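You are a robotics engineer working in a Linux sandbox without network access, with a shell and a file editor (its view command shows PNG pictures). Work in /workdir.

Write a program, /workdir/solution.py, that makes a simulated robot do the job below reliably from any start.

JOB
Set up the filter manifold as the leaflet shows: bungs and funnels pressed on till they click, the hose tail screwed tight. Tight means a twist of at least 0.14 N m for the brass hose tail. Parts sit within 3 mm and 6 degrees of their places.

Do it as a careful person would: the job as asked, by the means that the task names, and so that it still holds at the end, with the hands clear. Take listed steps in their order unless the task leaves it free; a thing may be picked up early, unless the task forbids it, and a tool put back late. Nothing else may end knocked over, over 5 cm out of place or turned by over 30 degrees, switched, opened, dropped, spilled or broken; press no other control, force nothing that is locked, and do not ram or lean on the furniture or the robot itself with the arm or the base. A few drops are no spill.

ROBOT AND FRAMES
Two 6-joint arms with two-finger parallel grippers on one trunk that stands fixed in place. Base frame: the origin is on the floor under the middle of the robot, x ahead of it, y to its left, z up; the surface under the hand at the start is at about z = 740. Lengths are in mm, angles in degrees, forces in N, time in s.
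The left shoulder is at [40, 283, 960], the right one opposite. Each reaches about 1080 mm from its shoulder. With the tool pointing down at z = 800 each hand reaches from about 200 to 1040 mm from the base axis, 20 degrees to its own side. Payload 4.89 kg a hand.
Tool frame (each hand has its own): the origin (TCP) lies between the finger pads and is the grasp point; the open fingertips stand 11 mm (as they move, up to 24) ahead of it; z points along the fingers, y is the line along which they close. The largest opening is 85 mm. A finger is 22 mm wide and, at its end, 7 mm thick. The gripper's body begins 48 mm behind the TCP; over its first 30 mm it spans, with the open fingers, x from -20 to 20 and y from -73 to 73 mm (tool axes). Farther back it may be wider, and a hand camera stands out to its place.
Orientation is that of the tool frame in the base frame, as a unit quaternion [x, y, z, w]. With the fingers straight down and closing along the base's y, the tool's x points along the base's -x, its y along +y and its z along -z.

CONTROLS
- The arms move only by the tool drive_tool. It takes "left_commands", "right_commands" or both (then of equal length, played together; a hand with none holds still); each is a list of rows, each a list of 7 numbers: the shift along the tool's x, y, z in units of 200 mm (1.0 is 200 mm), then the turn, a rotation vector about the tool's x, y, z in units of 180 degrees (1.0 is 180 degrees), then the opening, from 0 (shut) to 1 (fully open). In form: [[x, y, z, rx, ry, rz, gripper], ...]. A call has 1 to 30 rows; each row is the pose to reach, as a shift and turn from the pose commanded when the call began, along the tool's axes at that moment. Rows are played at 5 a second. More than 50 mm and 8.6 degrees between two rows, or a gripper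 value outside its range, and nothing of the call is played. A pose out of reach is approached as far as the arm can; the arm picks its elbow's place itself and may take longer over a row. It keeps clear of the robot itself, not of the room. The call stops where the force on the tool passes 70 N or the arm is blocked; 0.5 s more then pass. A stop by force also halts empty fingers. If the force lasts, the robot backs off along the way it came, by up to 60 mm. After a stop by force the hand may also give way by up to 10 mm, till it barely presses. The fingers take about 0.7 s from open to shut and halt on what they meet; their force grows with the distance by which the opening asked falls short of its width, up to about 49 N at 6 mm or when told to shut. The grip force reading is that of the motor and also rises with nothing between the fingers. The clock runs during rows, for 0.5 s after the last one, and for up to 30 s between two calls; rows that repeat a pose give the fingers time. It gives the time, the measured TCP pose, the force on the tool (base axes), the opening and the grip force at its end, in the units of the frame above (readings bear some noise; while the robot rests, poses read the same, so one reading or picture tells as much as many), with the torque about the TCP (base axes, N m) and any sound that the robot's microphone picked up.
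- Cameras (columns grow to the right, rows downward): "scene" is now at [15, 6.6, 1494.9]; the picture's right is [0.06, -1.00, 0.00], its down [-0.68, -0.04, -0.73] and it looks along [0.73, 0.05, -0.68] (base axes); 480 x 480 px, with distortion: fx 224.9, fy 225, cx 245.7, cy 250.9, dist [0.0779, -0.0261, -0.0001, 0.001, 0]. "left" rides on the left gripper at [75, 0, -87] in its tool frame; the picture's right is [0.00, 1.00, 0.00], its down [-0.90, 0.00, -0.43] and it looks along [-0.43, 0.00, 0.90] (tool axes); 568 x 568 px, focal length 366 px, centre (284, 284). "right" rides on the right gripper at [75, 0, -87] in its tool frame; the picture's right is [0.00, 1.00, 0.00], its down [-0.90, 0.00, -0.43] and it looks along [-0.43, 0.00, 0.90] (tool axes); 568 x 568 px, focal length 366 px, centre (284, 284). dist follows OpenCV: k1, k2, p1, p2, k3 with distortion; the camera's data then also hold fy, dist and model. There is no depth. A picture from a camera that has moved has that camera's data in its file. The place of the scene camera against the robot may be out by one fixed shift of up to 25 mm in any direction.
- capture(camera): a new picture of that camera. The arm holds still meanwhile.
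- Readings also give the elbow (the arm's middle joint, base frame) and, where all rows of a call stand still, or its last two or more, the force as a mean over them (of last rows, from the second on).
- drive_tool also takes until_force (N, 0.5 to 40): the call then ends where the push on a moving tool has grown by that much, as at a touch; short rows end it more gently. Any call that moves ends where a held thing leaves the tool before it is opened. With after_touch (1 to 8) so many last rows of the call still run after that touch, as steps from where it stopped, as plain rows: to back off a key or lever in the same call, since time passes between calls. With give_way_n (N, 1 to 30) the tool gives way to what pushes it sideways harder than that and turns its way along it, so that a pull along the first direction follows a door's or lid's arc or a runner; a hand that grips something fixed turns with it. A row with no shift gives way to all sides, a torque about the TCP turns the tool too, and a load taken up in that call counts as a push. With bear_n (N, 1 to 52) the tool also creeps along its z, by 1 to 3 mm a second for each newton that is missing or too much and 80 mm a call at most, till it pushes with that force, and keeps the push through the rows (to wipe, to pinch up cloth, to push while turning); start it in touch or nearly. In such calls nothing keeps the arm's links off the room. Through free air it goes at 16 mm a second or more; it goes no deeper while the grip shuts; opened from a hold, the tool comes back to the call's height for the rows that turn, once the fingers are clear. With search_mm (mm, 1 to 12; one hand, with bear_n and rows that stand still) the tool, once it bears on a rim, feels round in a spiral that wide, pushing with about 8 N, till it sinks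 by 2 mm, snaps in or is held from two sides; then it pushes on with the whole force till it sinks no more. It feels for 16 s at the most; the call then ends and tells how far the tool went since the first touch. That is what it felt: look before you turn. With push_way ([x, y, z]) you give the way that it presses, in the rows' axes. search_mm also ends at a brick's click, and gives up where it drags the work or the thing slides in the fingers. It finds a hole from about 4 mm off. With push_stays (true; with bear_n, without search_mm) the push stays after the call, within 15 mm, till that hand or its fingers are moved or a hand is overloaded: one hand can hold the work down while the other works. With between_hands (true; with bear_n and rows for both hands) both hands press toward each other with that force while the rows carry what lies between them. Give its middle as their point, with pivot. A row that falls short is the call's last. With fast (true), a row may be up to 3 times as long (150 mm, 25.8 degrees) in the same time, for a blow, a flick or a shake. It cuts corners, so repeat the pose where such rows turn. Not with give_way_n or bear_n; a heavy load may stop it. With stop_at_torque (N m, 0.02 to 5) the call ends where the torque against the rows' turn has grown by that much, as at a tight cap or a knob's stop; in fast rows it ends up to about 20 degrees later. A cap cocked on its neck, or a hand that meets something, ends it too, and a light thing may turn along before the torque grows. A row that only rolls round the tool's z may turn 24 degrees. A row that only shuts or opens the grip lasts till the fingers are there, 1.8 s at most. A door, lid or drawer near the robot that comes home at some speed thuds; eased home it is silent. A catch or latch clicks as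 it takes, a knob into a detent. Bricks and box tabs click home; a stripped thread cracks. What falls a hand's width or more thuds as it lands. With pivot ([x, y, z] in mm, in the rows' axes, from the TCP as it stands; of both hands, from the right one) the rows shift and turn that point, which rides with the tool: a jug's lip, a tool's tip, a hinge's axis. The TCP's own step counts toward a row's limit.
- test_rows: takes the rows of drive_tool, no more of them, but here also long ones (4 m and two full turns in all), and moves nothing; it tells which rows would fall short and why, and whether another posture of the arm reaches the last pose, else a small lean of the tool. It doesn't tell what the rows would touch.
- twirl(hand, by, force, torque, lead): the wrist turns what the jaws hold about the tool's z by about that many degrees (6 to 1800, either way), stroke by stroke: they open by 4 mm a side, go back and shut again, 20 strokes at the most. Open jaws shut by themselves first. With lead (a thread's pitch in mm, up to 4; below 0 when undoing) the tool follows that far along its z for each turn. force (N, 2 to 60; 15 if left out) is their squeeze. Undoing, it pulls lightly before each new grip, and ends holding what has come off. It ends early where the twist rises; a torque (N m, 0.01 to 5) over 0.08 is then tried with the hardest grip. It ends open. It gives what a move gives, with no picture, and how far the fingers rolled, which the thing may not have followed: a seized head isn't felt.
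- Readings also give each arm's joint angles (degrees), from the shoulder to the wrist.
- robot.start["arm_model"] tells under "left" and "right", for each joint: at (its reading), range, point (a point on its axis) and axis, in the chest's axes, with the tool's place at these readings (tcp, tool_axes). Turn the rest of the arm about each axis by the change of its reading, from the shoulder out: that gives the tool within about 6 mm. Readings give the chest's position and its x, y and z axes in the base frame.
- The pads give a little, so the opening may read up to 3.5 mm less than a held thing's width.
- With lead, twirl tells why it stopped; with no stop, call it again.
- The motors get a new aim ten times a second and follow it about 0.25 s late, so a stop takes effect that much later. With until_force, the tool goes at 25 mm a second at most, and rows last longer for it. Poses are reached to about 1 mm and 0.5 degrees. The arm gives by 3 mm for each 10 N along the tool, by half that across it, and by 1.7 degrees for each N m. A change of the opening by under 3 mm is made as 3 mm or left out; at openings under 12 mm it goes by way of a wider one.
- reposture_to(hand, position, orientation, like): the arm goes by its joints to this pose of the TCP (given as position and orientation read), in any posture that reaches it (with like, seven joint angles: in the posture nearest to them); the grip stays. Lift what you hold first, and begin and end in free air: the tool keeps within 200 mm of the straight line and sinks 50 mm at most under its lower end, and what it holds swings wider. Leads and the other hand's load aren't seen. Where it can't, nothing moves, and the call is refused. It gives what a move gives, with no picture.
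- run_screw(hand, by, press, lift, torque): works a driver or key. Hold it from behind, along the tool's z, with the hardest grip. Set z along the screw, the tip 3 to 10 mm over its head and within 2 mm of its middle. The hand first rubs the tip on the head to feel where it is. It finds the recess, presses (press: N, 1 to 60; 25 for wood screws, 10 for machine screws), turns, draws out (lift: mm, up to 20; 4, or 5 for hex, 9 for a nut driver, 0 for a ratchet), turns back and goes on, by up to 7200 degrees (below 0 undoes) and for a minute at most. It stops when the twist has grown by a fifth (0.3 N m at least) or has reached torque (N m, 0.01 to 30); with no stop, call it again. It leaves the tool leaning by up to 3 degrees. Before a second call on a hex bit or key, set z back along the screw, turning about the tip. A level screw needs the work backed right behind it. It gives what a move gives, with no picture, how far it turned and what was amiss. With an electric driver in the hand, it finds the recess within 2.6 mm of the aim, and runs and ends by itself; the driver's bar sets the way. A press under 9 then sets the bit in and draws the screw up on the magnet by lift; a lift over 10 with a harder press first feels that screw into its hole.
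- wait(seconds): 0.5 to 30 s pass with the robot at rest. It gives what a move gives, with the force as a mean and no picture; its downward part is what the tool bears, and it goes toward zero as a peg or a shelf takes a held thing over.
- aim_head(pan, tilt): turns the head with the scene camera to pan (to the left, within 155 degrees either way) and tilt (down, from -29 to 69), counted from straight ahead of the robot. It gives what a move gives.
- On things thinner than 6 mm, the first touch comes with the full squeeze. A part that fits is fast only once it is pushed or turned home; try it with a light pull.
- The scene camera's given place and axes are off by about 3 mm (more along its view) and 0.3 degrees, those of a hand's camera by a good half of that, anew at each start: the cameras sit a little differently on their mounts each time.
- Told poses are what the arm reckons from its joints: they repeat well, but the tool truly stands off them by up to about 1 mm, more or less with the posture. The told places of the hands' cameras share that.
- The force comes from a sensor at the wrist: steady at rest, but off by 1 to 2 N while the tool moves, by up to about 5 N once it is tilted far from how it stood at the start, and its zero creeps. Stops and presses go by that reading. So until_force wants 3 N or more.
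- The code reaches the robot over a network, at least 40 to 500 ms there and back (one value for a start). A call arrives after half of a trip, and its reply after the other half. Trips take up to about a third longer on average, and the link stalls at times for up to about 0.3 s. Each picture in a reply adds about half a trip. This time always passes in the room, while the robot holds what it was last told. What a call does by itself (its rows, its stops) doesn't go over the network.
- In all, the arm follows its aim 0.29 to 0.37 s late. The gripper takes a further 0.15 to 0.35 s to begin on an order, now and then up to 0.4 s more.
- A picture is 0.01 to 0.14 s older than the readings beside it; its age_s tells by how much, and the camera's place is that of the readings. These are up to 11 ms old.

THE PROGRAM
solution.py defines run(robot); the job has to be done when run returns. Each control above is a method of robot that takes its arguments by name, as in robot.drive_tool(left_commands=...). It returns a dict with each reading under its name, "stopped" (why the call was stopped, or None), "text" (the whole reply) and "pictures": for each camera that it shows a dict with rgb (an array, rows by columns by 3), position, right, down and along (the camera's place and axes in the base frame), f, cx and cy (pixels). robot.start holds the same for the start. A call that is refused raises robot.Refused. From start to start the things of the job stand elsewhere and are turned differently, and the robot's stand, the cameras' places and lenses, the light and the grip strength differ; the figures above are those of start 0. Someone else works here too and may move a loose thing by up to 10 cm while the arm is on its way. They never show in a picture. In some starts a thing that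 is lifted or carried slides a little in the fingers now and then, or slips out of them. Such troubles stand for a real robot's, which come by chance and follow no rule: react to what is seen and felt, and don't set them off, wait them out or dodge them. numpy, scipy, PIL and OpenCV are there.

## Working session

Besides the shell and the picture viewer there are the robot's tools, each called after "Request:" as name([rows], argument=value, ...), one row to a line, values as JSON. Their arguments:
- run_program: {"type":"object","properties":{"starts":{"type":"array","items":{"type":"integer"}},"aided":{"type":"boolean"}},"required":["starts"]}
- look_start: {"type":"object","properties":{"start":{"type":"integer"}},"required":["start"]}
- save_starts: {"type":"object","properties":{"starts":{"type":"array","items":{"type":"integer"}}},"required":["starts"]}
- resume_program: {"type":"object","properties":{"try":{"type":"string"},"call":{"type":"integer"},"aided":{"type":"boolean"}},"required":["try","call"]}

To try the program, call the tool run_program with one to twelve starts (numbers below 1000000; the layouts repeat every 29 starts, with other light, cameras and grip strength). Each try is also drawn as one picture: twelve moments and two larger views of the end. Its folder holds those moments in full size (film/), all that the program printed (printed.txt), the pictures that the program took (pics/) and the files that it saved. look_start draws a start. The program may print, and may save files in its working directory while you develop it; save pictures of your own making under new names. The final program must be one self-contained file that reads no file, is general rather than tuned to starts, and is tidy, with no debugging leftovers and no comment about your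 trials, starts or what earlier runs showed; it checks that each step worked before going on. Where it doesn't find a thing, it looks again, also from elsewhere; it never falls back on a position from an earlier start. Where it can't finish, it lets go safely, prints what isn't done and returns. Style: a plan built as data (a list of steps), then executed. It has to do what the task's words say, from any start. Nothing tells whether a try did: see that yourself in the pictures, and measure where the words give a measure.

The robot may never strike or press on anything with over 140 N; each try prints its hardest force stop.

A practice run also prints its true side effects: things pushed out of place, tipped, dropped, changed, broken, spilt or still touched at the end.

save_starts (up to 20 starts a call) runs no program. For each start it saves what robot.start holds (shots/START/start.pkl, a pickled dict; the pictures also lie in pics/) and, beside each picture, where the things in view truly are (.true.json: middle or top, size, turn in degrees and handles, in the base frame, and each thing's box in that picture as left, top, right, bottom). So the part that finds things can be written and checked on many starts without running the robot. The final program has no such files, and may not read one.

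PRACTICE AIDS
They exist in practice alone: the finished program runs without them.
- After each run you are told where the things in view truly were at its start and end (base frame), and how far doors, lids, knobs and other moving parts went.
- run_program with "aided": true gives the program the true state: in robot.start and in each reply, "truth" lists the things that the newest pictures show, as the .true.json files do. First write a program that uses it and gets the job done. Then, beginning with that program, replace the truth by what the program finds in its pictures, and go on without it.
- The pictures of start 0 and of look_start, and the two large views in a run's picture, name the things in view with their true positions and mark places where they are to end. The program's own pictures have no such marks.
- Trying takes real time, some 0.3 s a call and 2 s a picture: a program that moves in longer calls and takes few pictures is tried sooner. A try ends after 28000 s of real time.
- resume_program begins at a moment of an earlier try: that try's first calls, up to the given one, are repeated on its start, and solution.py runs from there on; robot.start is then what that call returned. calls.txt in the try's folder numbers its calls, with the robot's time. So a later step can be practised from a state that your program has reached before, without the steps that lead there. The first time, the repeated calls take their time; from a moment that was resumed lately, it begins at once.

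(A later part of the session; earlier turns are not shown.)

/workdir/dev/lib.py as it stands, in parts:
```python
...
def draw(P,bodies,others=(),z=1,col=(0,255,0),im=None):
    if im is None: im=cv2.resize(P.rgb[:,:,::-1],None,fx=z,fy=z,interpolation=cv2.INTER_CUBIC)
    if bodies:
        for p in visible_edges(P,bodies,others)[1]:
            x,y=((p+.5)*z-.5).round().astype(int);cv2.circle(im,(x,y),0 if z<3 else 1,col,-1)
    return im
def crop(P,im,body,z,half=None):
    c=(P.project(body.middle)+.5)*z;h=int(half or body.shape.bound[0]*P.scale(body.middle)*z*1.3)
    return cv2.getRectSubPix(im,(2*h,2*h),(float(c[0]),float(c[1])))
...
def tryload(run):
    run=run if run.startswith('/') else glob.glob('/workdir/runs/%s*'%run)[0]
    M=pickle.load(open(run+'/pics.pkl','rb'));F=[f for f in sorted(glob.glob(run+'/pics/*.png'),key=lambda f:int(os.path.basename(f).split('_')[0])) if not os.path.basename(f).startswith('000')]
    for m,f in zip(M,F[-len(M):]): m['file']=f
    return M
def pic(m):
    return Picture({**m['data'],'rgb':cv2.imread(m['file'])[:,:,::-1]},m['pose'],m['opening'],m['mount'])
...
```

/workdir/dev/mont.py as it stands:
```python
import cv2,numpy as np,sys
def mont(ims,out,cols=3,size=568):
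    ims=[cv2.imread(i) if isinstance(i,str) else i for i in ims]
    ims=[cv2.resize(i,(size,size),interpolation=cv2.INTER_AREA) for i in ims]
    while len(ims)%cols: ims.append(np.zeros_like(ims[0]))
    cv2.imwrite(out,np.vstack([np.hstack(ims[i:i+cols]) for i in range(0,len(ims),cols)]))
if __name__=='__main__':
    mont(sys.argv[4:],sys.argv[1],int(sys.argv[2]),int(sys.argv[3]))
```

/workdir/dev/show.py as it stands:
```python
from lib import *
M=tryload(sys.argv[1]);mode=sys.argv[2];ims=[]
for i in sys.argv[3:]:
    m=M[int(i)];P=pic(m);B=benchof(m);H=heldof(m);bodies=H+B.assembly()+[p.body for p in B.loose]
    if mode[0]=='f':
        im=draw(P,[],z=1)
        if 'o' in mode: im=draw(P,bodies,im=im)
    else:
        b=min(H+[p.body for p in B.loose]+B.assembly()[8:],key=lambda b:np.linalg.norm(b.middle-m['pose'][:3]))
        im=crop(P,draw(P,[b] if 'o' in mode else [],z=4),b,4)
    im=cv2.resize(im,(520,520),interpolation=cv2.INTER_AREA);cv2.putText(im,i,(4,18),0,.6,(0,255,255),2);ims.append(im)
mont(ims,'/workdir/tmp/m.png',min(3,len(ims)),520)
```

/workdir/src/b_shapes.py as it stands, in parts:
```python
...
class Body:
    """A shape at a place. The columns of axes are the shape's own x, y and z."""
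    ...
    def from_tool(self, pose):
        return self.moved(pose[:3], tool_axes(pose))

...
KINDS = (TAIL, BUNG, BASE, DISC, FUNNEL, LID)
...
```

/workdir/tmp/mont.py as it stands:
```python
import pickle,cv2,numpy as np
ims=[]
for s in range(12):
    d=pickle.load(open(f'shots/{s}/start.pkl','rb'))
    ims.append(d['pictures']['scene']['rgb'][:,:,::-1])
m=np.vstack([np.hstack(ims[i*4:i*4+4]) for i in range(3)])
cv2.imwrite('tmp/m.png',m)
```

```bash
cd /workdir && cat runs/018_start39/printed.txt | head -30; grep -n -i "force" runs/018_start39/calls.txt | grep -v until_force | head; grep -v PICTURE runs/018_start39/log.txt | sed 's/  */ /g' | cut -c1-230 | tail -n 75
```

```text
<run_path>.Trouble: the part does not sit in the fingers as it should
calls 104 pics 34 real 278 cpu 14 ['104:the part does not sit in the fingers as it shoul']
 63 207.6 seated True sup 0.72 n 146 ch [-0.1 -0. -0.2 0.1 -0.3 0. ] 
 63 207.6 --- pick bung [720.6 180.1 753. ] [0. 0. 1.] left 19 [720.6 180.1 775.6 -10. 0. -0. ] [890.7 208.3 841.6 -0.9 0. -0. ] True
 64 213.3 r move<travel<park 18 [ 378.7 -638.3 1079.8 -0.2 0. 0.3] F [-0.1, -0.5, 0.5] o 44.8 g 0.1 
 65 218.0 l move<travel<pick 14 [720.3 180.8 844.3 -9.8 -0.1 -0.1] F [-0.1, 0.3, 0.3] o 58.5 g 0.2 
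 66 218.0 confirm bung [720.8 178.2 753. ] True sup 0.66 n 177 ch [-0. -0. 0. 0. 0. 0.] ERR [ 1.8 -0.8 0. ] tilt 0.0 true 0
 67 222.7 l feel<pick<carry 14 {'until_force': 8} [721.2 178.9 775.1 -9.8 -0.2 -0.1] F [0.0, -0.1, 0.9] o 58.5 g 0.1 
 68 222.7 confirm bung [721.1 178. 753. ] True sup 0.68 n 276 ch [ 0.3 -0.2 0. 0. 0. 0. ] ERR [ 2.1 -1. 0. ] tilt 0.0 true 0
 69 226.3 l set_opening<pick<carry 3 [720.9 178.8 775.4 -10.3 -0.1 -0.1] F [1.4, 0.5, 2.8] o 34.0 g 6.1 
 70 226.3 note sup 0.51 n 234 ch [-0.3 -0.8 -0.3 -0. 0.6 0. ] at [-0.3 -0.9 16.7] ERR [ 1.9 -1.1 -0.3] tilt 0.6 true 0
 71 228.2 l move<pick<carry 1 [720.3 178.7 819.7 -10.3 -0.1 -0.1] F [0.3, 0.0, -0.3] o 34.0 g 6.2 
 72 231.1 l move<travel<insert 9 [890.7 207.9 875.6 -0.9 0.1 0.1] F [0.5, 0.3, 0.7] o 34.0 g 5.5 
 73 231.1 load sup 0.56 n 237 ch [ 0.6 0.3 -1.1 0. 0.3 0. ] ERR [ 2.6 -0.6 -1.2] tilt 0.7 true 0
 73 231.1 manifold True sup 0.41 n 630 ch [ 0.2 -1.2 0. 0. 0. -0. ] ERR [ 1. -1.2] 0.0
 73 231.1 seat sup 0.60 n 114 ch [-0.2 0.5 0. 0. 0. 0. ]
 73 231.1 lower to [889.6 208.1 842.8 -0.9 0.8 0. ]
 74 233.4 l move<lower<insert 3 [889.5 207.7 859.1 -0.9 0.6 0.2] F [0.8, 0.7, 0.1] o 34.0 g 5.9 
 75 235.5 l feel<lower<insert 5 {'until_force': 7} [890.5 208.9 848.3 -0.9 0.9 -0.4] F [0.6, 0.3, -0.3] o 34.8 g 7.7 the force on the tool changed by as much 
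 75 235.5 lowered: off [ 0.9 0.8 5.5 0. 0.1 -0.4]
 76 241.4 l bear<insert<carry 5 {'bear_n': 9, 'search_mm': 5} [892.1 207.7 844.4 -1. 0.6 0.3] F [0.8, 0.9, 2.3] o 34.8 g 12.0 it sank and bears again, or is held from {'the left tool went since the first touch': [1.7, -0.4, -2.6]}
 77 243.7 l set_opening<let_go<withdraw 3 [892.1 207.8 844.4 -1. 0.6 0.3] F [0.3, -0.2, 0.5] o 58.5 g 0.1 
 78 245.2 l move<withdraw<carry 2 [891.7 207.7 913.6 -1. 0.7 0.3] F [0.7, 0.1, 0.4] o 58.5 g 0.1 
 79 247.2 l move<travel<press 1 [891.1 207.2 871.7 -1. 0.1 -0.1] F [-0.3, -0.1, 0.6] o 12.5 g 0.0 
 80 249.0 l feel<press<carry 5 {'until_force': 5} [890.8 207.3 865.9 -1. -0. -0.1] F [1.1, 0.1, 2.3] o 12.5 g 0.4 the force on the tool changed by as much 
 81 251.1 l push<press<carry 5 [890.6 207.3 865. -1. 0.1 0.1] F [-3.8, 3.6, 19.9] o 12.8 g 1.8 
 82 252.5 l push<press<carry 2 [890.6 207.3 865. -1. 0.1 -0. ] F [-4.2, 3.7, 23.5] o 12.8 g 1.9 
 83 255.2 l push<press<carry 4 [890.6 207.3 864.9 -1. 0. 0.1] F [-7.6, 4.9, 38.9] o 12.5 g 12.3 
 84 257.1 l push<press<carry 4 [890.2 206.9 863.9 -1.1 -0.2 0.5] F [-11.3, 2.6, 49.5] o 13.5 g 6.3 
 85 258.5 l push<press<carry 2 [889.4 207. 863.1 -1.3 -0.5 0.6] F [-15.5, 5.5, 53.0] o 15.2 g 12.4 
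 86 260.2 l push<press<carry 3 [886.4 209. 858.3 -1. -0.8 1.3] F [-26.0, 10.3, 56.2] o 13.2 g 4.1 
 87 261.5 l push<press<carry 3 [888.9 207.1 856.3 -1. -0.6 1.3] F [-3.6, 0.3, 6.5] o 11.5 g 0.2 the force on the tool passed its limit a {'heard': 'snap', 'stops so far': '1, the hardest at 116 N'}
 88 262.8 l relax<push<press 1 [889.1 207.9 856.8 -1. -0.3 1.1] F [0.3, 0.9, 1.3] o 11.5 g 0.0 {'stops so far': '1, the hardest at 116 N'}
 89 264.6 l move<press<carry 4 [889.5 207.3 934.4 -1. -0.3 1.1] F [0.4, 0.1, -0.1] o 56.5 g 0.0 {'stops so far': '1, the hardest at 116 N'}
 90 264.6 manifold True sup 0.51 n 647 ch [-0.3 0.2 0. 0. 0. 0. ] ERR [ 0.7 -1. ] 0.1
 90 264.6 seated True sup 0.56 n 158 ch [-0.7 0.3 1.7 0.3 -0.4 0. ] ERR [ 1.7 -0.7 0. ] tilt 0.0 true 0
 90 264.6 --- pick bung [657.1 28.3 753. ] [0. 0. 1.] left 19 [655.7 28.8 776.5 -20. 4.7 -1.7] [887.5 102.6 842.5 -10.9 4.9 -0.9] True
 91 268.1 l move<travel<pick 7 [650.4 30.3 847. -19.7 4.9 -2. ] F [0.5, 0.9, 0.8] o 56.5 g 0.1 {'stops so far': '1, the hardest at 116 N'}
 92 268.1 confirm bung [659. 27.1 753. ] True sup 0.63 n 180 ch [-0. -0. 0. 0. 0. 0.] ERR [ 2. -0.9 0. ] tilt 0.0 true 0
 93 273.2 l feel<pick<carry 16 {'until_force': 8} [657.5 26.8 776.6 -20.1 4.7 -1.8] F [0.2, 0.0, 1.1] o 56.5 g 0.0 {'stops so far': '1, the hardest at 116 N'}
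 94 273.2 confirm bung [659. 26.7 753. ] True sup 0.69 n 270 ch [ 0. -0.3 0. 0. 0. 0. ] ERR [ 2. -1.3 0. ] tilt 0.0 true 0
 95 275.9 l set_opening<pick<carry 3 [657.5 26.8 776.6 -20.1 4.7 -1.8] F [0.4, 0.3, 0.1] o 34.5 g 6.7 {'stops so far': '1, the hardest at 116 N'}
 96 275.9 note sup 0.57 n 231 ch [ 0.1 -0.6 -0.3 0.2 0.5 -0. ] at [-0.3 -0.6 18. ] ERR [ 2. -1.4 -0.3] tilt 0.6 true 0
 97 277.8 l move<pick<carry 1 [657.2 27.1 821.7 -20.1 4.7 -1.8] F [-0.1, 0.1, -0.1] o 34.5 g 6.4 {'stops so far': '1, the hardest at 116 N'}
 98 281.1 l move<travel<insert 11 [887.8 102.4 876.1 -10.9 4.8 -1. ] F [0.1, 0.6, 0.4] o 34.5 g 7.0 {'stops so far': '1, the hardest at 116 N'}
 99 281.1 load sup 0.55 n 227 ch [ 0.8 -0.3 -0.7 0. 0.1 -0. ] ERR [ 2.4 -0.5 -0.8] tilt 0.6 true 0
 99 281.1 manifold True sup 0.44 n 841 ch [ 0.9 0.3 0. 0. 0. -0.1] ERR [ 1.6 -0.7] -0.0
 99 281.1 seat sup 0.68 n 119 ch [-0.1 -0.2 0. 0. 0. 0. ]
 99 281.1 lower to [887.9 103.3 842.9 -10.9 5.5 -1.1]
 100 283.4 l move<lower<insert 3 [888.6 103.4 860.3 -11. 5.5 -1. ] F [0.1, -0.2, 0.9] o 34.5 g 6.3 {'stops so far': '1, the hardest at 116 N'}
 101 285.4 l feel<lower<insert 5 {'until_force': 7} [888.9 102.8 849.4 -10.9 5.5 -1.1] F [0.5, 0.2, 0.4] o 35.5 g 15.5 the force on the tool changed by as much {'stops so far': '1, the hardest at 116 N'}
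 101 285.4 lowered: off [ 1. -0.5 6.5 0. 0.1 -0. ]
 102 293.0 l bear<insert<carry 5 {'bear_n': 9, 'search_mm': 5} [890. 103. 846.1 -10.9 5.7 -1.1] F [-1.0, 0.4, 1.3] o 36.0 g 16.7 it sank and bears again, or is held from {'the left tool went since the first touch': [2.0, -0.5, -3.
 103 294.3 l move<insert<carry 1 [890.1 103. 875.6 -10.9 5.7 -1.1] F [-0.2, 0.4, -0.5] o 36.0 g 16.9 {'stops so far': '1, the hardest at 116 N'}
 104 294.3 !!!!! Trouble the part does not sit in the fingers as it should
 104 294.3 Traceback (most recent call last):
 File "solution.py", line 1531, in run
 try: _run(_Robot(robot))
 ~~~~^^^^^^^^^^^^^^^
 File "solution.py", line 1456, in run
 step(job, *arguments)
 ~~~~^^^^^^^^^^^^^^^^^
 File "solution.py", line 1440, in install
 self.carry(kind, place)
 ~~~~~~~~~~^^^^^^^^^^^^^
 File "solution.py", line 1424, in carry
 self.insert(kind, place, leg.put)
 ~~~~~~~~~~~^^^^^^^^^^^^^^^^^^^^^^
 File "solution.py", line 1369, in insert
 arm.watch_load(picture)
 ~~~~~~~~~~~~~~^^^^^^^^^
 File "solution.py", line 1495, in wrapper
 r=f(*a,**k)
 File "solution.py", line 1250, in watch_load
 raise Trouble("the part does not sit in the fingers as it should")
<run_path>.Trouble: the part does not sit in the fingers as it should
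```

```bash
cd /workdir && grep PICTURE runs/018_start39/log.txt | tail -n 12; grep survey runs/018_start39/log.txt | grep -v PICT | tail -1 | cut -c1-300; python dev/show.py 018_start39 co 27 28 31 32 33
```

```text
  56  122.0    r PICTURE 22 insert<carry<install
  63  207.6    r PICTURE 23 carry<install
  66  218.0    l PICTURE 24 pick<carry<install
  68  222.7    l PICTURE 25 pick<carry<install
  70  226.3    l PICTURE 26 pick<carry<install
  73  231.1    l PICTURE 27 insert<carry<install
  90  264.6    l PICTURE 28 carry<install
  92  268.1    l PICTURE 29 pick<carry<install
  94  273.2    l PICTURE 30 pick<carry<install
  96  275.9    l PICTURE 31 pick<carry<install
  99  281.1    l PICTURE 32 insert<carry<install
 104  294.3    l PICTURE 33 insert<carry<install
```

View /workdir/tmp/m.png

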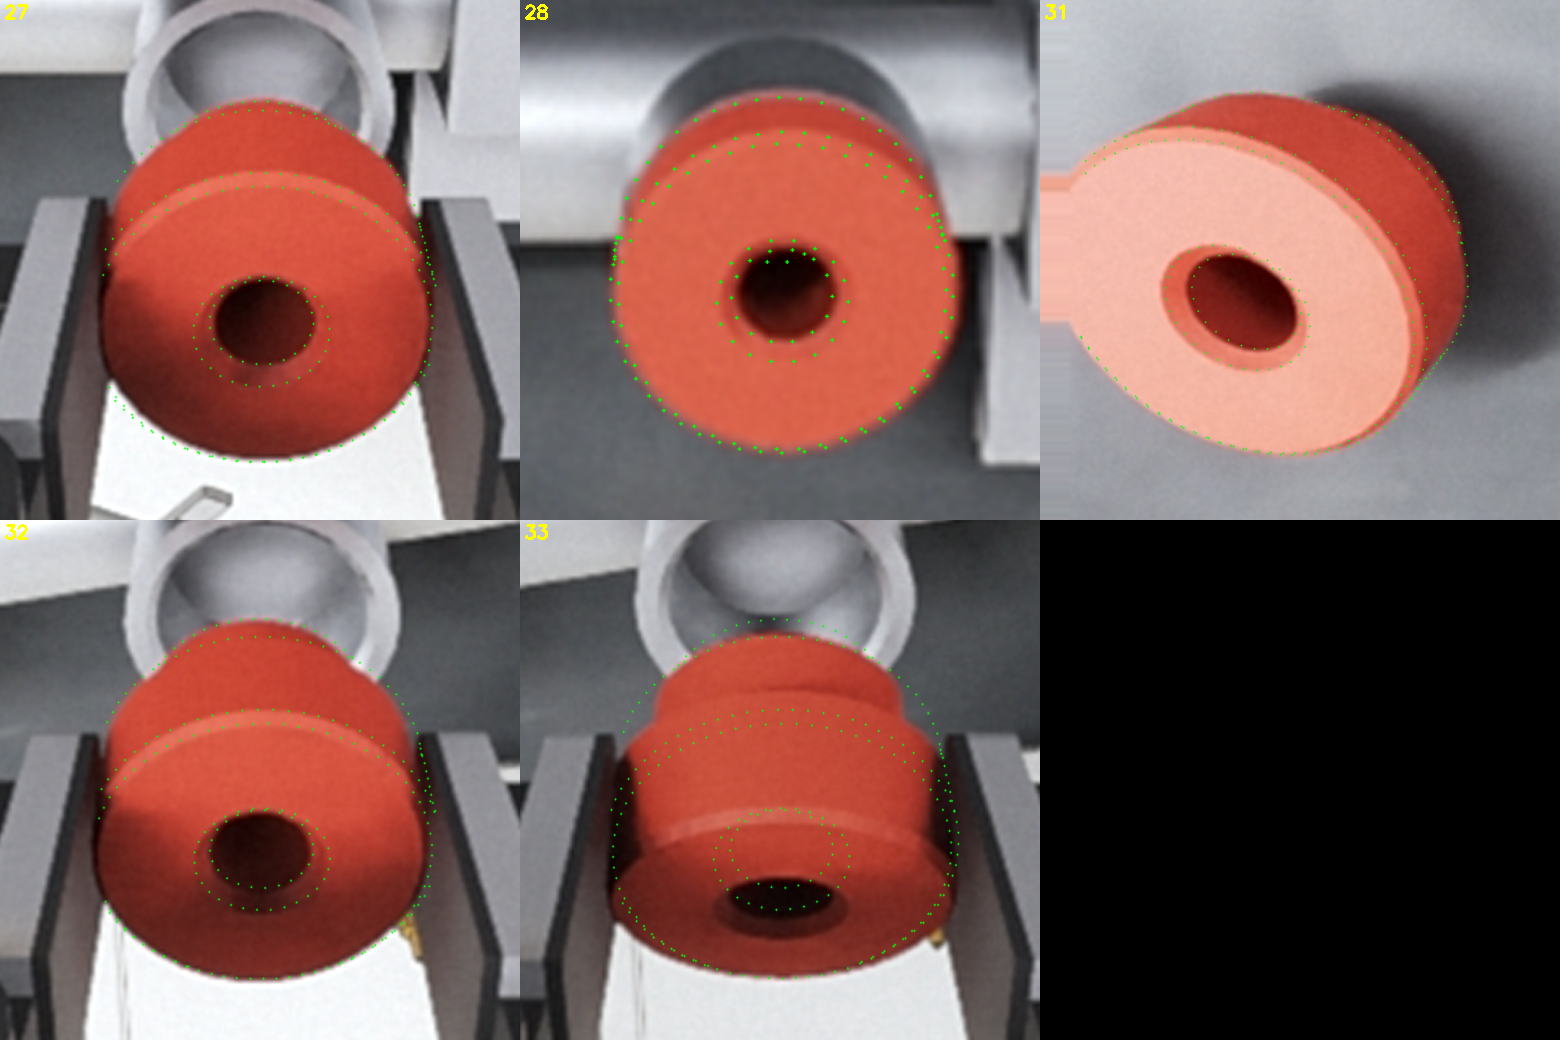

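```bash
cd /workdir && for r in runs/017_* runs/018_*; do echo "## $r"; grep -E "=====|lowered|first touch|  load|seat sup|seated|snap|!!!!" $r/log.txt | sed 's/  */ /g' | awk '/=====/{printf "\n%s %s:", $4,$5; next} /lowered/{sub(/.*off /,""); printf " L%s", $0; next} /first touch/{sub(/.*touch.: /,""); printf " S%s",substr($0,1,18); next} /snap/{printf " SNAP"; next} /seated/{printf " seated=%s(%s)",$4,$6; next} /!!!!/{printf " %s",$0}' | cut -c1-260; echo; done
```

```text
## runs/017_start33
 S[-0.5, 1.0, 0.1]} SNAP S[1.5, -0.7, -4.1]} SNAP  132 332.9 !!!!! Trouble the manifold is not where it was

## runs/018_start30
 L[ 0.2 0.2 0.4 0.1 0.2 -0.1] L[-0.3 -1.2 4.3 -0.3 0.2 -0.1] seated=True(0.70) L[0.8 0.7 1. 0.1 0.3 0.1] SNAP seated=True(0.59) L[ 0.7 -0. 0.9 -0.3 0. -0. ] SNAP seated=True(0.59) L[ 0.2 -0.1 0.7 0.1 0.1 0.2] SNAP seated=True(0.58) L[ 0.3 -0.2 0.4 -0.1 -0.1 -0

## runs/018_start31
  36 52.7 !!!!! Trouble the manifold is not to be seen

## runs/018_start32
 L[-0.2 0.4 2.3 0.4 0.3 -0.1]  66 135.1 !!!!! Trouble the fingers closed on 0 mm, not on the hose tail

## runs/018_start33
 L[ 0.9 -0.5 0.6 0.2 0.2 0.3] L[-0.5 0.1 5.1 0. 0. -0. ] seated=True(0.69) L[ 0.7 -0.1 -0.6 -0.2 -0.1 -0.1] SNAP seated=True(0.56) L[ 0.3 -0.3 0.9 0.1 0.4 0.1] SNAP seated=True(0.57) L[ 0.7 -0.5 -0.1 -0.1 0. -0.2] SNAP seated=True(0.59) L[-0.4 -0.3 1. 0.1 -0. 

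## runs/018_start36
 L[ 0.2 -0. -0.4 -0.3 0. 0.4] L[-0.4 0.2 1.1 0.1 0.2 0. ] L[-0.4 0.2 4.7 -0.2 -0. -0.1] seated=True(0.70) L[ 0.6 0.3 0.8 -0.1 0.1 0.2] SNAP seated=True(0.55) L[ 0.7 -0.3 -0.1 -0. 0. 0.1] SNAP seated=True(0.57) L[ 0.8 -0.4 1.4 0.1 0.1 0. ] SNAP seated=True(0.59

## runs/018_start39
 L[ 0.1 -0.2 0.8 0.2 -0.1 0.2] L[-0.2 -1. 4.5 -0.1 0.2 -0.1] seated=True(0.72) L[ 0.9 0.8 5.5 0. 0.1 -0.4] S[1.7, -0.4, -2.6]} SNAP seated=True(0.56) L[ 1. -0.5 6.5 0. 0.1 -0. ] S[2.0, -0.5, -3.2],  104 294.3 !!!!! Trouble the part does not sit in the fingers 
```

```bash
cd /workdir && cat > dev/sum.py <<'EOF'
import sys,re,glob
def nums(s): return [float(x) for x in re.findall(r'-?\d+\.?\d*',s)]
for pat in sys.argv[1:]:
  for run in sorted(glob.glob('/workdir/runs/%s*'%pat)):
    print('##',run.split('/')[-1],end='')
    for l in open(run+'/log.txt'):
        l=re.sub(' +',' ',l.strip());w=l.split(' ')
        if '=====' in l: print('\n%s %s:'%(w[0],l.split('===== ')[1].split(' ')[-2][:4]),end='')
        elif '--- pick' in l: print(' |%s'%('L' if ' left ' in l else 'R'),end='')
        elif 'lower to' in l: v=nums(l.split('lower to')[1]);print(' ln%.0f'%(v[4]**2+v[5]**2)**.5,end='')
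        elif 'lowered' in l: print(' L(%.1f %.1f %.1f)'%tuple(nums(l.split('off')[1])[:3]),end='')
        elif 'first touch' in l: print(' S(%s)'%l.split("touch': [")[1].split(']')[0].replace(',',''),end='')
        elif ' load sup' in l: v=nums(l.split('sup')[1]);print(' ld%.2f(%.1f %.1f %.1f %.0f)'%(v[0],*v[2:5],sum(x*x for x in v[5:8])**.5),end='')
        elif ' seated ' in l: v=nums(l.split('sup')[1]);print(' %s%.2f(%.1f %.1f %.1f %.0f)'%('OK' if 'True' in l else 'NOT',v[0],*v[2:5],sum(x*x for x in v[5:8])**.5),end='')
        elif '!!!!!' in l: print(' !!%s %s'%(w[0],l.split('!!!!!')[1][:60]),end='')
        if 'snap' in l: print(' SNAP',end='')
        if ' push<' in l: print(' p%.0f'%nums(l.split(' F ')[1])[2],end='')
        if 'passed its limit' in l: print(' LIMIT',end='')
    print()
EOF
python dev/sum.py 018_start30 018_start33 018_start36
```

```text
## 018_start30 |R ld0.65(-0.6 -0.0 -0.8 0) ln50 L(0.2 0.2 0.4) |R ld0.71(-0.3 0.0 0.3 0) ln0 L(-0.3 -1.2 4.3) OK0.70(-0.1 -0.0 -0.3 0) |R ld0.57(0.3 0.1 -0.2 0) ln6 L(0.8 0.7 1.0) p19 p25 p37 p42 SNAP p49 OK0.59(-0.5 -0.1 1.6 0) |R ld0.57(0.2 0.6 -0.4 0) ln0 L(0.7 -0.0 0.9) SNAP p19 OK0.59(-0.4 -0.2 1.4 0) |R ld0.60(0.2 0.2 -0.3 0) ln0 L(0.2 -0.1 0.7) p22 SNAP p40 OK0.58(-0.5 -0.4 1.5 1) |L ld0.72(-0.2 0.6 0.4 0) ln0 L(0.3 -0.2 0.4) OK0.65(-0.3 0.5 0.8 0) |L ld0.74(-0.2 0.2 0.4 0) ln0 L(-0.4 -0.2 0.6) OK0.66(-0.5 0.2 1.0 0) |L ld0.74(-0.4 0.6 -0.1 0) ln1 L(0.1 -0.2 0.7) OK0.67(-0.3 0.2 0.9 0) |L ld0.66(0.4 0.2 -1.5 1) ln1 L(0.6 -0.3 -1.5) OK0.76(-0.4 0.6 -0.6 3) |L ld0.71(0.5 0.1 -1.1 0) ln0 L(-0.1 0.0 0.6) OK0.74(-0.8 -0.1 -0.8 4) |L ld0.69(0.4 0.2 -1.5 1) ln0 L(-0.0 -0.1 -1.4) OK0.74(-0.5 0.3 -0.8 3) |R ld0.73(-0.2 0.4 0.0 0) ln2 L(0.2 0.3 -0.0) |R |R |R |R !!296  Trouble the funnel is not between the fingers
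## 018_start33 |L ld0.62(0.5 0.0 1.3 1) ln44 L(0.9 -0.5 0.6) |L ld0.66(1.0 -0.0 0.6 0) ln0 L(-0.5 0.1 5.1) OK0.69(-0.0 -0.0 -0.4 0) |L ld0.51(-0.1 -0.2 -1.6 0) ln5 L(0.7 -0.1 -0.6) SNAP p22 OK0.56(-0.5 0.3 1.4 1) |L ld0.50(0.7 -0.0 -0.8 0) ln1 L(0.3 -0.3 0.9) SNAP p21 OK0.57(-0.2 -0.0 1.0 2) |L ld0.52(0.6 -0.1 -1.1 0) ln1 L(0.7 -0.5 -0.1) p22 SNAP p40 OK0.59(-0.1 -0.3 0.7 2) |L ld0.64(0.4 0.2 0.2 0) ln1 L(-0.4 -0.3 1.0) OK0.62(-0.3 0.2 1.1 0) |L ld0.67(0.1 0.3 0.1 1) ln0 L(-0.6 -0.2 22.1) S(0.2 -0.2 -21.0) OK0.62(-0.1 0.2 1.0 0) |L ld0.65(0.4 0.3 0.3 1) ln1 L(-0.2 -0.7 21.2) S(-0.6 0.1 -0.1) OK0.65(-0.4 -0.3 0.9 0) |L ld0.67(0.5 0.2 -0.5 0) ln0 L(0.3 -0.4 1.5) OK0.75(-0.3 -0.0 -0.1 4) |L ld0.63(0.6 -0.1 -0.7 0) ln0 L(0.3 -0.6 0.2) OK0.75(-0.2 -0.1 0.0 3) |L ld0.72(0.4 -0.4 -1.6 1) ln1 L(0.2 -0.6 -1.1) OK0.76(-0.6 -0.3 -0.1 4) |L ld0.63(-0.7 -0.8 0.2 0) ln2 L(0.4 -0.2 0.6) |L ld0.63(1.4 -0.6 0.5 0) ln45 L(-0.2 0.6 0.3) |L ld0.71(-0.4 0.3 -0.1 0) ln0 L(0.4 0.1 1.9) p17 p31 p22 SNAP p39
## 018_start36 |R ld0.78(-0.2 0.0 0.3 0) ln0 L(0.2 -0.0 -0.4) |R ld0.76(-0.3 -0.1 -0.8 0) ln50 L(-0.4 0.2 1.1) |R ld0.70(0.3 -0.2 0.0 0) ln0 L(-0.4 0.2 4.7) OK0.70(-0.1 0.0 -0.2 0) |L ld0.48(0.4 -0.1 -0.9 0) ln0 L(0.6 0.3 0.8) SNAP p19 OK0.55(-0.6 0.4 1.5 1) |L ld0.53(0.2 -0.2 -1.1 0) ln1 L(0.7 -0.3 -0.1) p19 p24 p38 SNAP p49 OK0.57(-0.4 -0.0 1.6 1) |L ld0.47(0.2 -0.1 0.0 0) ln21 L(0.8 -0.4 1.4) SNAP p17 OK0.59(-0.2 -0.3 1.1 1) |L ld0.65(0.2 -0.3 0.6 0) ln1 L(0.2 -0.1 0.8) OK0.62(-0.4 0.2 1.3 0) |L ld0.66(-0.3 1.0 1.0 0) ln1 L(-0.6 -0.4 23.2) S(-0.4 0.3 -21.5) OK0.62(-0.4 -0.1 1.6 0) |L ld0.69(0.5 0.2 0.8 0) ln5 L(-0.1 0.1 22.0) S(0.0 -0.4 -21.3) OK0.65(-0.1 0.1 1.3 0) |L ld0.72(0.3 -0.3 -1.1 1) ln0 L(-0.3 0.4 0.4) OK0.74(-0.4 0.6 0.3 4) |L ld0.67(0.4 0.3 -0.1 0) ln0 L(0.2 -0.5 1.0) OK0.74(-0.4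 0.1 0.2 4) |L ld0.63(0.6 0.0 -0.6 0) ln10 L(-0.0 -0.1 1.7) OK0.82(-0.2 0.1 0.8 0) |L ld0.63(-0.3 -0.3 0.1 0) ln2 L(-0.7 -0.3 0.7) |L ld0.68(0.3 -0.3 0.6 0) ln45 L(0.0 0.1 0.4) |L ld0.70(0.0 0.1 0.6 0) ln0 L(-0.1 0.5 1.8) p16 p28 p19 p22 SNAP p8
```

```bash
cd /workdir && grep -h -o "true [0-9.]*" runs/018_*/log.txt | sort | uniq -c; cat > dev/t18.py <<'EOF'
from lib import *
M=tryload(sys.argv[1]);ims=[]
for i in sys.argv[2:]:
    m=M[int(i)];P=pic(m);j=int(i)
    while M[j]['load'] is None: j+=1
    b=Body(KINDS[M[j]['load'][0]].shape,*M[j]['load'][1:]).from_tool(m['pose'])
    im=crop(P,draw(P,[b],z=4),b,4)
    im=cv2.resize(im,(520,520),interpolation=cv2.INTER_AREA);cv2.putText(im,i,(4,18),0,.6,(0,255,255),2);ims.append(im)
mont(ims,'/workdir/tmp/m.png',3,520)
EOF
python dev/t18.py 018_start39 30 31 32
```

```text
    133 true 0
     17 true 1
      6 true 2
     21 true 88
      2 true 89
```

View /workdir/tmp/m.png

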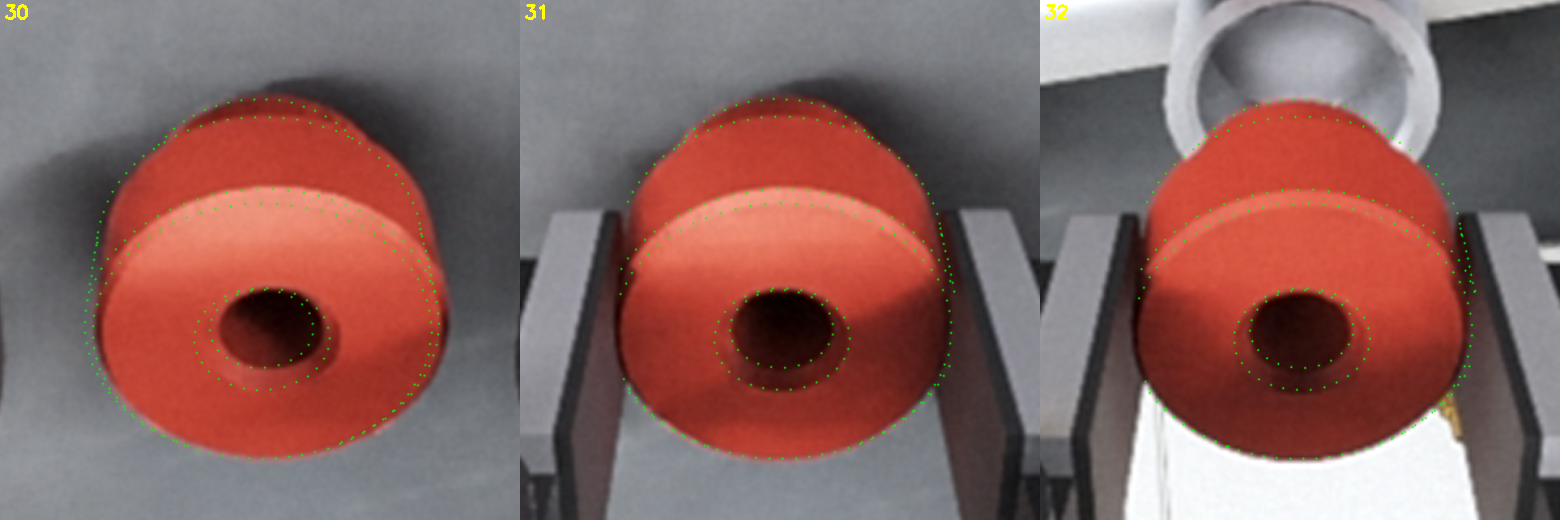

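```bash
cd /workdir && ls runs | tr '\n' ' '; grep -l -i bung dev/e*.py; sed -n 1,64p dev/xlib.py | cut -c1-200 | head -70
```

```text
002_start1 004_start0 005_start0 006_start0 007_start4 008_start4 009_start4 010_start4 011_start4 012_start4 013_start29 013_start30 013_start31 013_start32 013_start33 013_start34 014_start36 014_start39 014_start41 014_start42 014_start44 014_start47 014_start49 014_start50 014_start51 014_start55 015_start33 016_start35 016_start37 016_start54 017_start33 018_start30 018_start31 018_start32 018_start33 018_start36 018_start39 dev/e4.py
dev/e5.py
import numpy as np, cv2, json, pickle
from scipy.spatial.transform import Rotation as Rot
def Rz(a): return Rot.from_euler('z',a,degrees=True).as_matrix()
def Ry(a): return Rot.from_euler('y',a,degrees=True).as_matrix()
def Rx(a): return Rot.from_euler('x',a,degrees=True).as_matrix()
DOWN=np.diag([-1.,1,-1])
class X:
    def __init__(s,robot):
        s.r=robot; s.last=robot.start; s.g={h:min(1,robot.start[h+'_opening']/85) for h in('left','right')}; s.n=0
    def pose(s,h):
        return np.array(s.last[h+'_position'],float),Rot.from_quat(s.last[h+'_orientation']).as_matrix()
    def go(s,h,p=None,R=None,g=None,step=45,astep=8,hold=0,show=False,**kw):
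        p0,R0=s.pose(h)
        p=p0 if p is None else np.array(p,float); R=R0 if R is None else R
        if g is not None: s.g[h]=g/85
        d=R0.T@(p-p0); rv=Rot.from_matrix(R0.T@R).as_rotvec(degrees=True)
        n=max(1,int(np.ceil(max(np.linalg.norm(d)/step,np.linalg.norm(rv)/astep))))
        if n+hold>30:
            s.go(h,(p0+p)/2,R0@Rot.from_rotvec(rv/2,degrees=True).as_matrix(),step=step,astep=astep)
            return s.go(h,p,R,step=step,astep=astep,hold=hold,show=show,**kw)
        rows=[[*(d*k/n/200),*(rv*k/n/180),s.g[h]] for k in range(1,n+1)]
        rows+=[rows[-1]]*hold
        s.last=s.r.drive_tool(**{h+'_commands':[[float(v) for v in r] for r in rows]},**kw)
        p1,R1=s.pose(h)
        print('go',h,p.round(1),'err',(p1-p).round(1),np.degrees(Rot.from_matrix(R.T@R1).magnitude()).round(1),'F',s.last[h+'_wrist_force'],'T',s.last[h+'_ft_torque'],'open',s.last[h+'_opening'],s.las
        s.extra()
        if show: print(s.last['text'])
        return s.last
    def snap(s,c,name):
        r=s.r.capture(camera=c)
        p=r['pictures'][c]
        pickle.dump({'pic':p,'truth':r.get('truth'),'read':{k:v for k,v in s.last.items() if k not in('pictures',)}},open(f'{name}.pkl','wb'))
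        cv2.imwrite(f'{name}.png',p['rgb'][:,:,::-1])
        return r
    def campose(s,at,along,dist,down_hint):
        a=np.array(along,float);a/=np.linalg.norm(a)
        d=np.array(down_hint,float);d-=a*(d@a);d/=np.linalg.norm(d)
        r=np.cross(d,a)
        C=np.array([[0,1,0],[-.9035,0,-.4285],[-.4285,0,.9035]]).T
        R=np.array([r,d,a]).T@C.T
        c=np.array(at,float)-a*dist
        return c-R@np.array([75,0,-87.]),R
    def fine(s,h,p,R=None,**kw):
        s.go(h,p,R,**kw)
        for i in range(2):
            if np.linalg.norm(s.pose(h)[0]-p)<.25: break
            s.go(h,p,R)
    def extra(s):
        t=s.last['text'].split('\n')
        keys=('time_s','chest','head pan','left joints','right joints','stopped in')+tuple(h+k for h in('left_','right_') for k in('position','orientation','wrist_force','ft_torque','opening','grasp_f
        e=[l for l in t if not l.startswith(keys)]
        if e: print('   TEXT:',e,[k for k in s.last if k not in('text','pictures','stopped','truth') and not k.startswith(keys)])
    def bear(s,h,n,rows=5,**kw):
        s.last=s.r.drive_tool(**{h+'_commands':[[0,0,0,0,0,0,s.g[h]]]*rows},bear_n=n,**kw)
        s.tell(h,'bear %g %s'%(n,kw))
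    def tell(s,h,what):
        print(what,s.last[h+'_position'],'F',s.last[h+'_wrist_force'],'T',s.last[h+'_ft_torque'],'open',s.last[h+'_opening'],s.last['stopped'],'t',s.last['time_s']); s.extra()
    def truth(s,c='scene',names=''):
        r=s.r.capture(camera=c)
        T=r.get('truth') or []
        if isinstance(T,dict): T=T['things']
        for t in T:
            if names in t['name']: print('   TRUE',t['name'],t['centre'],t['yaw'],t['tilt'],t['foot_top_z'],t['size'],{k:v for k,v in t.items() if k not in('name','centre','yaw','tilt','foot_top_z','s
        return T
```

```bash
cd /workdir && cut -c1-220 dev/e4.py | sed -n 1,35p; cut -c1-200 runs/008_start4/printed.txt | sed 's/  */ /g' | head -60
```

```text
def run(robot):
    x=X(robot); h='left'
    cups=[np.array([700,246.5]),np.array([700,141.]),np.array([700,36.])]
    def pick(xy,z,g,g2=0,R=DOWN):
        x.go(h,[*xy,940],R,g=g); x.go(h,[*xy,z]); x.go(h,g=g2); x.go(h,[*xy,940])
    def steps(xy,z0,z1,dz):
        for z in np.arange(z0,z1,-dz):
            p0,R0=x.pose(h)
            x.last=robot.drive_tool(left_commands=[[0,0,dz/200,0,0,0,x.g[h]]]+[[0,0,dz/200,0,0,0,x.g[h]]]*1)
            x.tell(h,'step')
            if x.last[h+'_wrist_force'][2]>50: break
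    # bung 1: centred, stepwise
    pick([575,301],776,55)
    x.fine(h,[*cups[0],862]); x.snap(h,'r1_above')
    x.go(h,[*cups[0],835],until_force=4); x.extra()
    steps(cups[0],0,-28,2)
    x.snap(h,'r1_in'); x.truth(h,'bung')
    x.go(h,g=55); x.go(h,[*cups[0],880]); x.snap(h,'r1_done'); x.truth(h,'bung')
    # bung 2: 2.5 mm off, bear
    pick([810,167],776,55)
    c=cups[1]+[2.5,0]
    x.fine(h,[*c,862])
    x.go(h,[*c,835],until_force=4); x.extra()
    x.bear(h,15); x.bear(h,30); x.bear(h,45)
    x.go(h,g=55); x.go(h,[*c,880]); x.snap(h,'r2_done'); x.truth(h,'bung')
    # bung 3: 4 mm off, search
    pick([845,290],776,55)
    c=cups[2]+[3,3]
    x.fine(h,[*c,862])
    x.go(h,[*c,835],until_force=4); x.extra()
    x.bear(h,45,search_mm=6)
    x.go(h,g=55); x.go(h,[*c,880]); x.snap(h,'r3_done'); x.truth(h,'')
    x.go(h,[600,200,950])
go left [575. 301. 940.] err [0. 0.3 0.3] 0.2 F [-0.4, -0.2, 0.4] T [0.0, -0.07, 0.02] open 55.2 0.1 None t 1.7
go left [575. 301. 776.] err [0. 0. 0.1] 0.1 F [0.1, -0.2, 0.4] T [0.0, 0.01, 0.02] open 55.2 0.0 None t 3.2
go left [575. 301. 776.1] err [0.1 0. 0.5] 0.1 F [-1.0, -0.2, 3.4] T [0.05, 0.0, 0.01] open 28.1 54.6 None t 5.3
go left [575. 301. 940.] err [ 0. 0.5 -0.9] 0.1 F [0.1, 0.0, -0.6] T [-0.01, 0.01, 0.0] open 28.1 55.0 None t 6.8
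go left [700. 245. 940.] err [ 0.7 -1. -0.4] 0.2 F [0.2, 0.0, -0.4] T [-0.03, 0.03, 0.01] open 28.1 54.5 None t 8.3
go left [700. 245. 864.] err [-0.3 0.1 0.1] 0.2 F [0.3, 0.3, 0.3] T [-0.06, 0.03, 0.01] open 32.8 55.7 None t 9.4
go left [700. 245. 864.] err [ 0.7 0.7 -0.6] 0.0 F [0.2, 0.1, 0.2] T [-0.02, 0.03, 0.0] open 35.6 54.7 None t 10.2
go left [700. 245. 864.] err [-0.5 0.5 0.6] 0.1 F [0.4, -0.1, -0.2] T [0.01, 0.05, 0.0] open 35.6 54.3 None t 11.1
go left [700. 245. 809.] err [-0.3 -0.8 34.1] 0.0 F [-0.4, -0.4, 1.3] T [0.0, -0.04, 0.02] open 35.6 54.5 stopped in row 2 (left hand): the force on the tool changed by as much t 13.1
step [699.8, 244.2, 843.1] F [-0.3, 0.1, 4.4] T [0.0, 0.04, 0.02] open 35.6 None t 14.2
step [699.9, 244.2, 843.0] F [-1.6, 0.7, 8.8] T [-0.03, 0.04, 0.02] open 35.6 None t 15.3
step [700.0, 244.3, 843.0] F [-2.9, 1.1, 13.0] T [-0.03, 0.07, 0.02] open 35.6 None t 16.4
step [700.1, 244.4, 843.0] F [-4.3, 1.1, 17.1] T [-0.02, 0.08, 0.02] open 35.6 None t 17.5
step [700.1, 244.4, 842.9] F [-5.7, 1.0, 21.5] T [0.02, 0.1, 0.02] open 35.6 None t 18.6
step [700.0, 244.4, 842.9] F [-4.0, 1.2, 25.4] T [0.04, 0.11, 0.02] open 35.6 None t 19.6
step [700.1, 244.4, 842.9] F [-7.8, 1.4, 30.1] T [0.04, 0.16, 0.01] open 35.6 None t 20.7
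step [700.0, 244.4, 842.8] F [-6.3, 2.1, 34.0] T [-0.01, 0.12, 0.01] open 35.6 None t 21.8
step [700.5, 244.5, 841.1] F [-6.3, 2.2, 34.7] T [-0.03, 0.06, -0.02] open 35.2 None t 22.9
step [700.7, 244.5, 840.7] F [-7.8, 2.2, 38.4] T [0.09, 0.11, 0.05] open 35.2 None t 24.0
step [700.7, 244.5, 840.7] F [-9.5, 2.5, 42.6] T [0.09, 0.08, 0.03] open 35.2 None t 25.1
back [700.1, 244.5, 840.9] F [0.1, 0.1, 2.7] T [0.05, -0.1, 0.0] open 35.2 None t 26.1
go left [700.1 244.5 840.9] err [-0.3 -0.1 -1. ] 0.0 F [0.0, 0.0, -0.4] T [-0.01, -0.01, 0.0] open 54.8 0.1 None t 27.5
go left [700. 245. 884.9] err [-0.2 0.4 0.5] 0.0 F [0.4, 0.2, -0.4] T [-0.02, 0.05, 0.01] open 54.8 0.1 None t 28.6
 TRUE red bung [700.0, 245.0, 820.0] 12.0 0 [807.0, 833.0] [36.0, 36.0, 26.0] {}
 TRUE red bung [810.0, 167.0, 753.0] 112.0 0 [740.0, 766.0] [36.0, 36.0, 26.0] {}
 TRUE red bung [845.0, 290.0, 753.0] 65.0 0 [740.0, 766.0] [36.0, 36.0, 26.0] {}
go left [700. 245. 940.] err [ 0.4 0.4 -0.1] 0.0 F [0.2, -0.4, -0.3] T [0.04, 0.02, 0.01] open 54.8 0.2 None t 29.9
go left [810. 167. 940.] err [-0.1 -0.6 -0.6] 0.1 F [-0.3, -0.2, 0.2] T [0.02, -0.04, 0.01] open 54.8 0.0 None t 31.4
go left [810. 167. 776.] err [-0.1 -0.6 0.8] 0.2 F [0.3, 0.1, 0.4] T [-0.02, 0.02, 0.01] open 54.8 0.0 None t 32.8
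go left [809.9 166.4 776.8] err [-0.1 0. 0.5] 0.1 F [-0.6, 0.1, 3.2] T [0.0, -0.01, 0.0] open 28.8 47.3 None t 35.2
go left [810. 167. 940.] err [ 0.4 0.8 -1.2] 0.1 F [-0.2, 0.2, -0.3] T [-0.04, -0.03, 0.01] open 28.8 47.1 None t 36.7
go left [700. 140. 940.] err [-0.1 -0.5 0.5] 0.1 F [0.4, 0.1, -0.2] T [-0.01, 0.06, 0.02] open 28.8 46.8 None t 37.9
go left [700. 140. 864.] err [-0.7 -0.1 -0.5] 0.0 F [0.1, 0.4, -0.1] T [-0.07, -0.01, 0.0] open 35.2 54.7 None t 39.9
go left [700. 140. 864.] err [0.1 0.3 0.5] 0.0 F [0.5, 0.2, 0.1] T [-0.05, 0.05, 0.0] open 35.6 54.6 None t 40.7
go left [700. 140. 864.] err [ 0.2 0.3 -0.8] 0.0 F [-0.1, 0.1, -0.1] T [-0.03, -0.03, 0.0] open 35.6 54.8 None t 41.6
go left [700. 140. 809.] err [ 0.4 0.3 43.7] 0.1 F [-0.2, 0.0, 0.4] T [-0.04, 0.04, 0.01] open 35.6 54.0 stopped in row 1 (left hand): the force on the tool changed by as much t 43.2
bear 45 {'search_mm': 5} [699.4, 139.5, 842.5] F [-3.6, 0.2, 3.9] T [-0.01, 0.04, 0.1] open 35.6 stopped in row 5 (left hand): it sank and bears again, or is held from two sides; the commanded pose is
 TEXT: ['the left tool went since the first touch: [-0.8, -0.5, -10.0]', 'heard: snap'] ['the left tool went since the first touch', 'heard']
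go left [699.4 139.5 842.5] err [-0.1 0. 0. ] 0.0 F [0.1, -0.3, 0.2] T [0.04, 0.01, 0.01] open 55.2 0.1 None t 49.0
go left [700. 140. 887.5] err [0.5 0. 0. ] 0.1 F [0.2, 0.2, -0.3] T [-0.02, 0.03, 0.01] open 55.2 0.1 None t 50.1
 TRUE red bung [700.0, 245.0, 820.0] 12.0 0 [807.0, 833.0] [36.0, 36.0, 26.0] {}
 TRUE red bung [700.0, 140.0, 819.0] 111.0 0 [806.0, 832.0] [36.0, 36.0, 26.0] {}
 TRUE red bung [845.0, 290.0, 753.0] 65.0 0 [740.0, 766.0] [36.0, 36.0, 26.0] {}
go left [700. 140. 940.] err [ 0.6 0.1 -0.3] 0.1 F [0.0, -0.1, -0.4] T [0.0, 0.0, -0.01] open 55.2 0.0 None t 51.4
go left [845. 290. 940.] err [ 0.6 0.2 -0.6] 0.4 F [-0.3, 0.0, 0.2] T [-0.02, -0.06, 0.0] open 55.2 0.1 None t 53.1
go left [845. 290. 776.] err [-0.2 -0.4 0.6] 0.2 F [0.3, 0.0, 0.5] T [-0.02, 0.03, 0.02] open 55.2 0.0 None t 54.6
go left [844.8 289.6 776.6] err [0.2 0.1 0.2] 0.0 F [0.3, -0.4, 1.4] T [0.02, 0.02, 0.01] open 28.4 55.1 None t 56.8
go left [845. 290. 940.] err [ 0.3 -0.1 -0.5] 0.0 F [0.0, -0.1, 0.0] T [0.0, 0.0, 0.01] open 28.4 54.6 None t 58.2
go left [703. 35. 940.] err [-0.6 -0.7 -0.5] 0.1 F [0.8, 0.3, -0.2] T [-0.06, 0.11, 0.01] open 28.4 54.7 None t 60.3
go left [703. 35. 864.] err [0. 0.7 0.3] 0.1 F [0.3, -0.2, 0.4] T [0.01, 0.05, 0.01] open 32.8 55.6 None t 61.4
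go left [703. 35. 864.] err [ 0.4 -0.5 0.4] 0.0 F [-0.1, -0.1, 0.0] T [-0.01, 0.0, 0.01] open 35.6 55.0 None t 62.3
go left [703. 35. 864.] err [0.2 0.7 0.3] 0.0 F [0.0, -0.2, -0.2] T [0.01, 0.01, 0.02] open 35.6 55.2 None t 63.2
go left [703. 35. 809.] err [ 0.3 0.4 45.1] 0.0 F [0.1, -0.1, 0.8] T [-0.01, 0.02, 0.01] open 35.6 54.9 stopped in row 1 (left hand): the force on the tool changed by as much t 64.7
bear 10 {'search_mm': 5} [699.9, 34.5, 843.2] F [0.3, -0.1, 1.2] T [-0.01, 0.05, 0.01] open 35.6 stopped in row 5 (left hand): it sank and bears again, or is held from two sides; the commanded pose is
 TEXT: ['the left tool went since the first touch: [-3.3, -0.8, -10.6]'] ['the left tool went since the first touch']
go left [699.9 34.5 843.2] err [0. 0. 0.] 0.0 F [0.1, -0.2, 0.3] T [0.02, 0.01, 0.01] open 55.5 0.0 None t 71.8
go left [703. 35. 888.2] err [0.1 0. 0. ] 0.2 F [0.4, 0.1, 0.2] T [-0.04, 0.06, 0.0] open 55.5 0.0 None t 72.9
 TRUE red bung [700.0, 245.0, 820.0] 12.0 0 [807.0, 833.0] [36.0, 36.0, 26.0] {}
 TRUE red bung [700.0, 140.0, 819.0] 111.0 0 [806.0, 832.0] [36.0, 36.0, 26.0] {}
 TRUE red bung [700.0, 35.0, 820.0] 65.0 0 [807.0, 833.0] [36.0, 36.0, 26.0] {}
```

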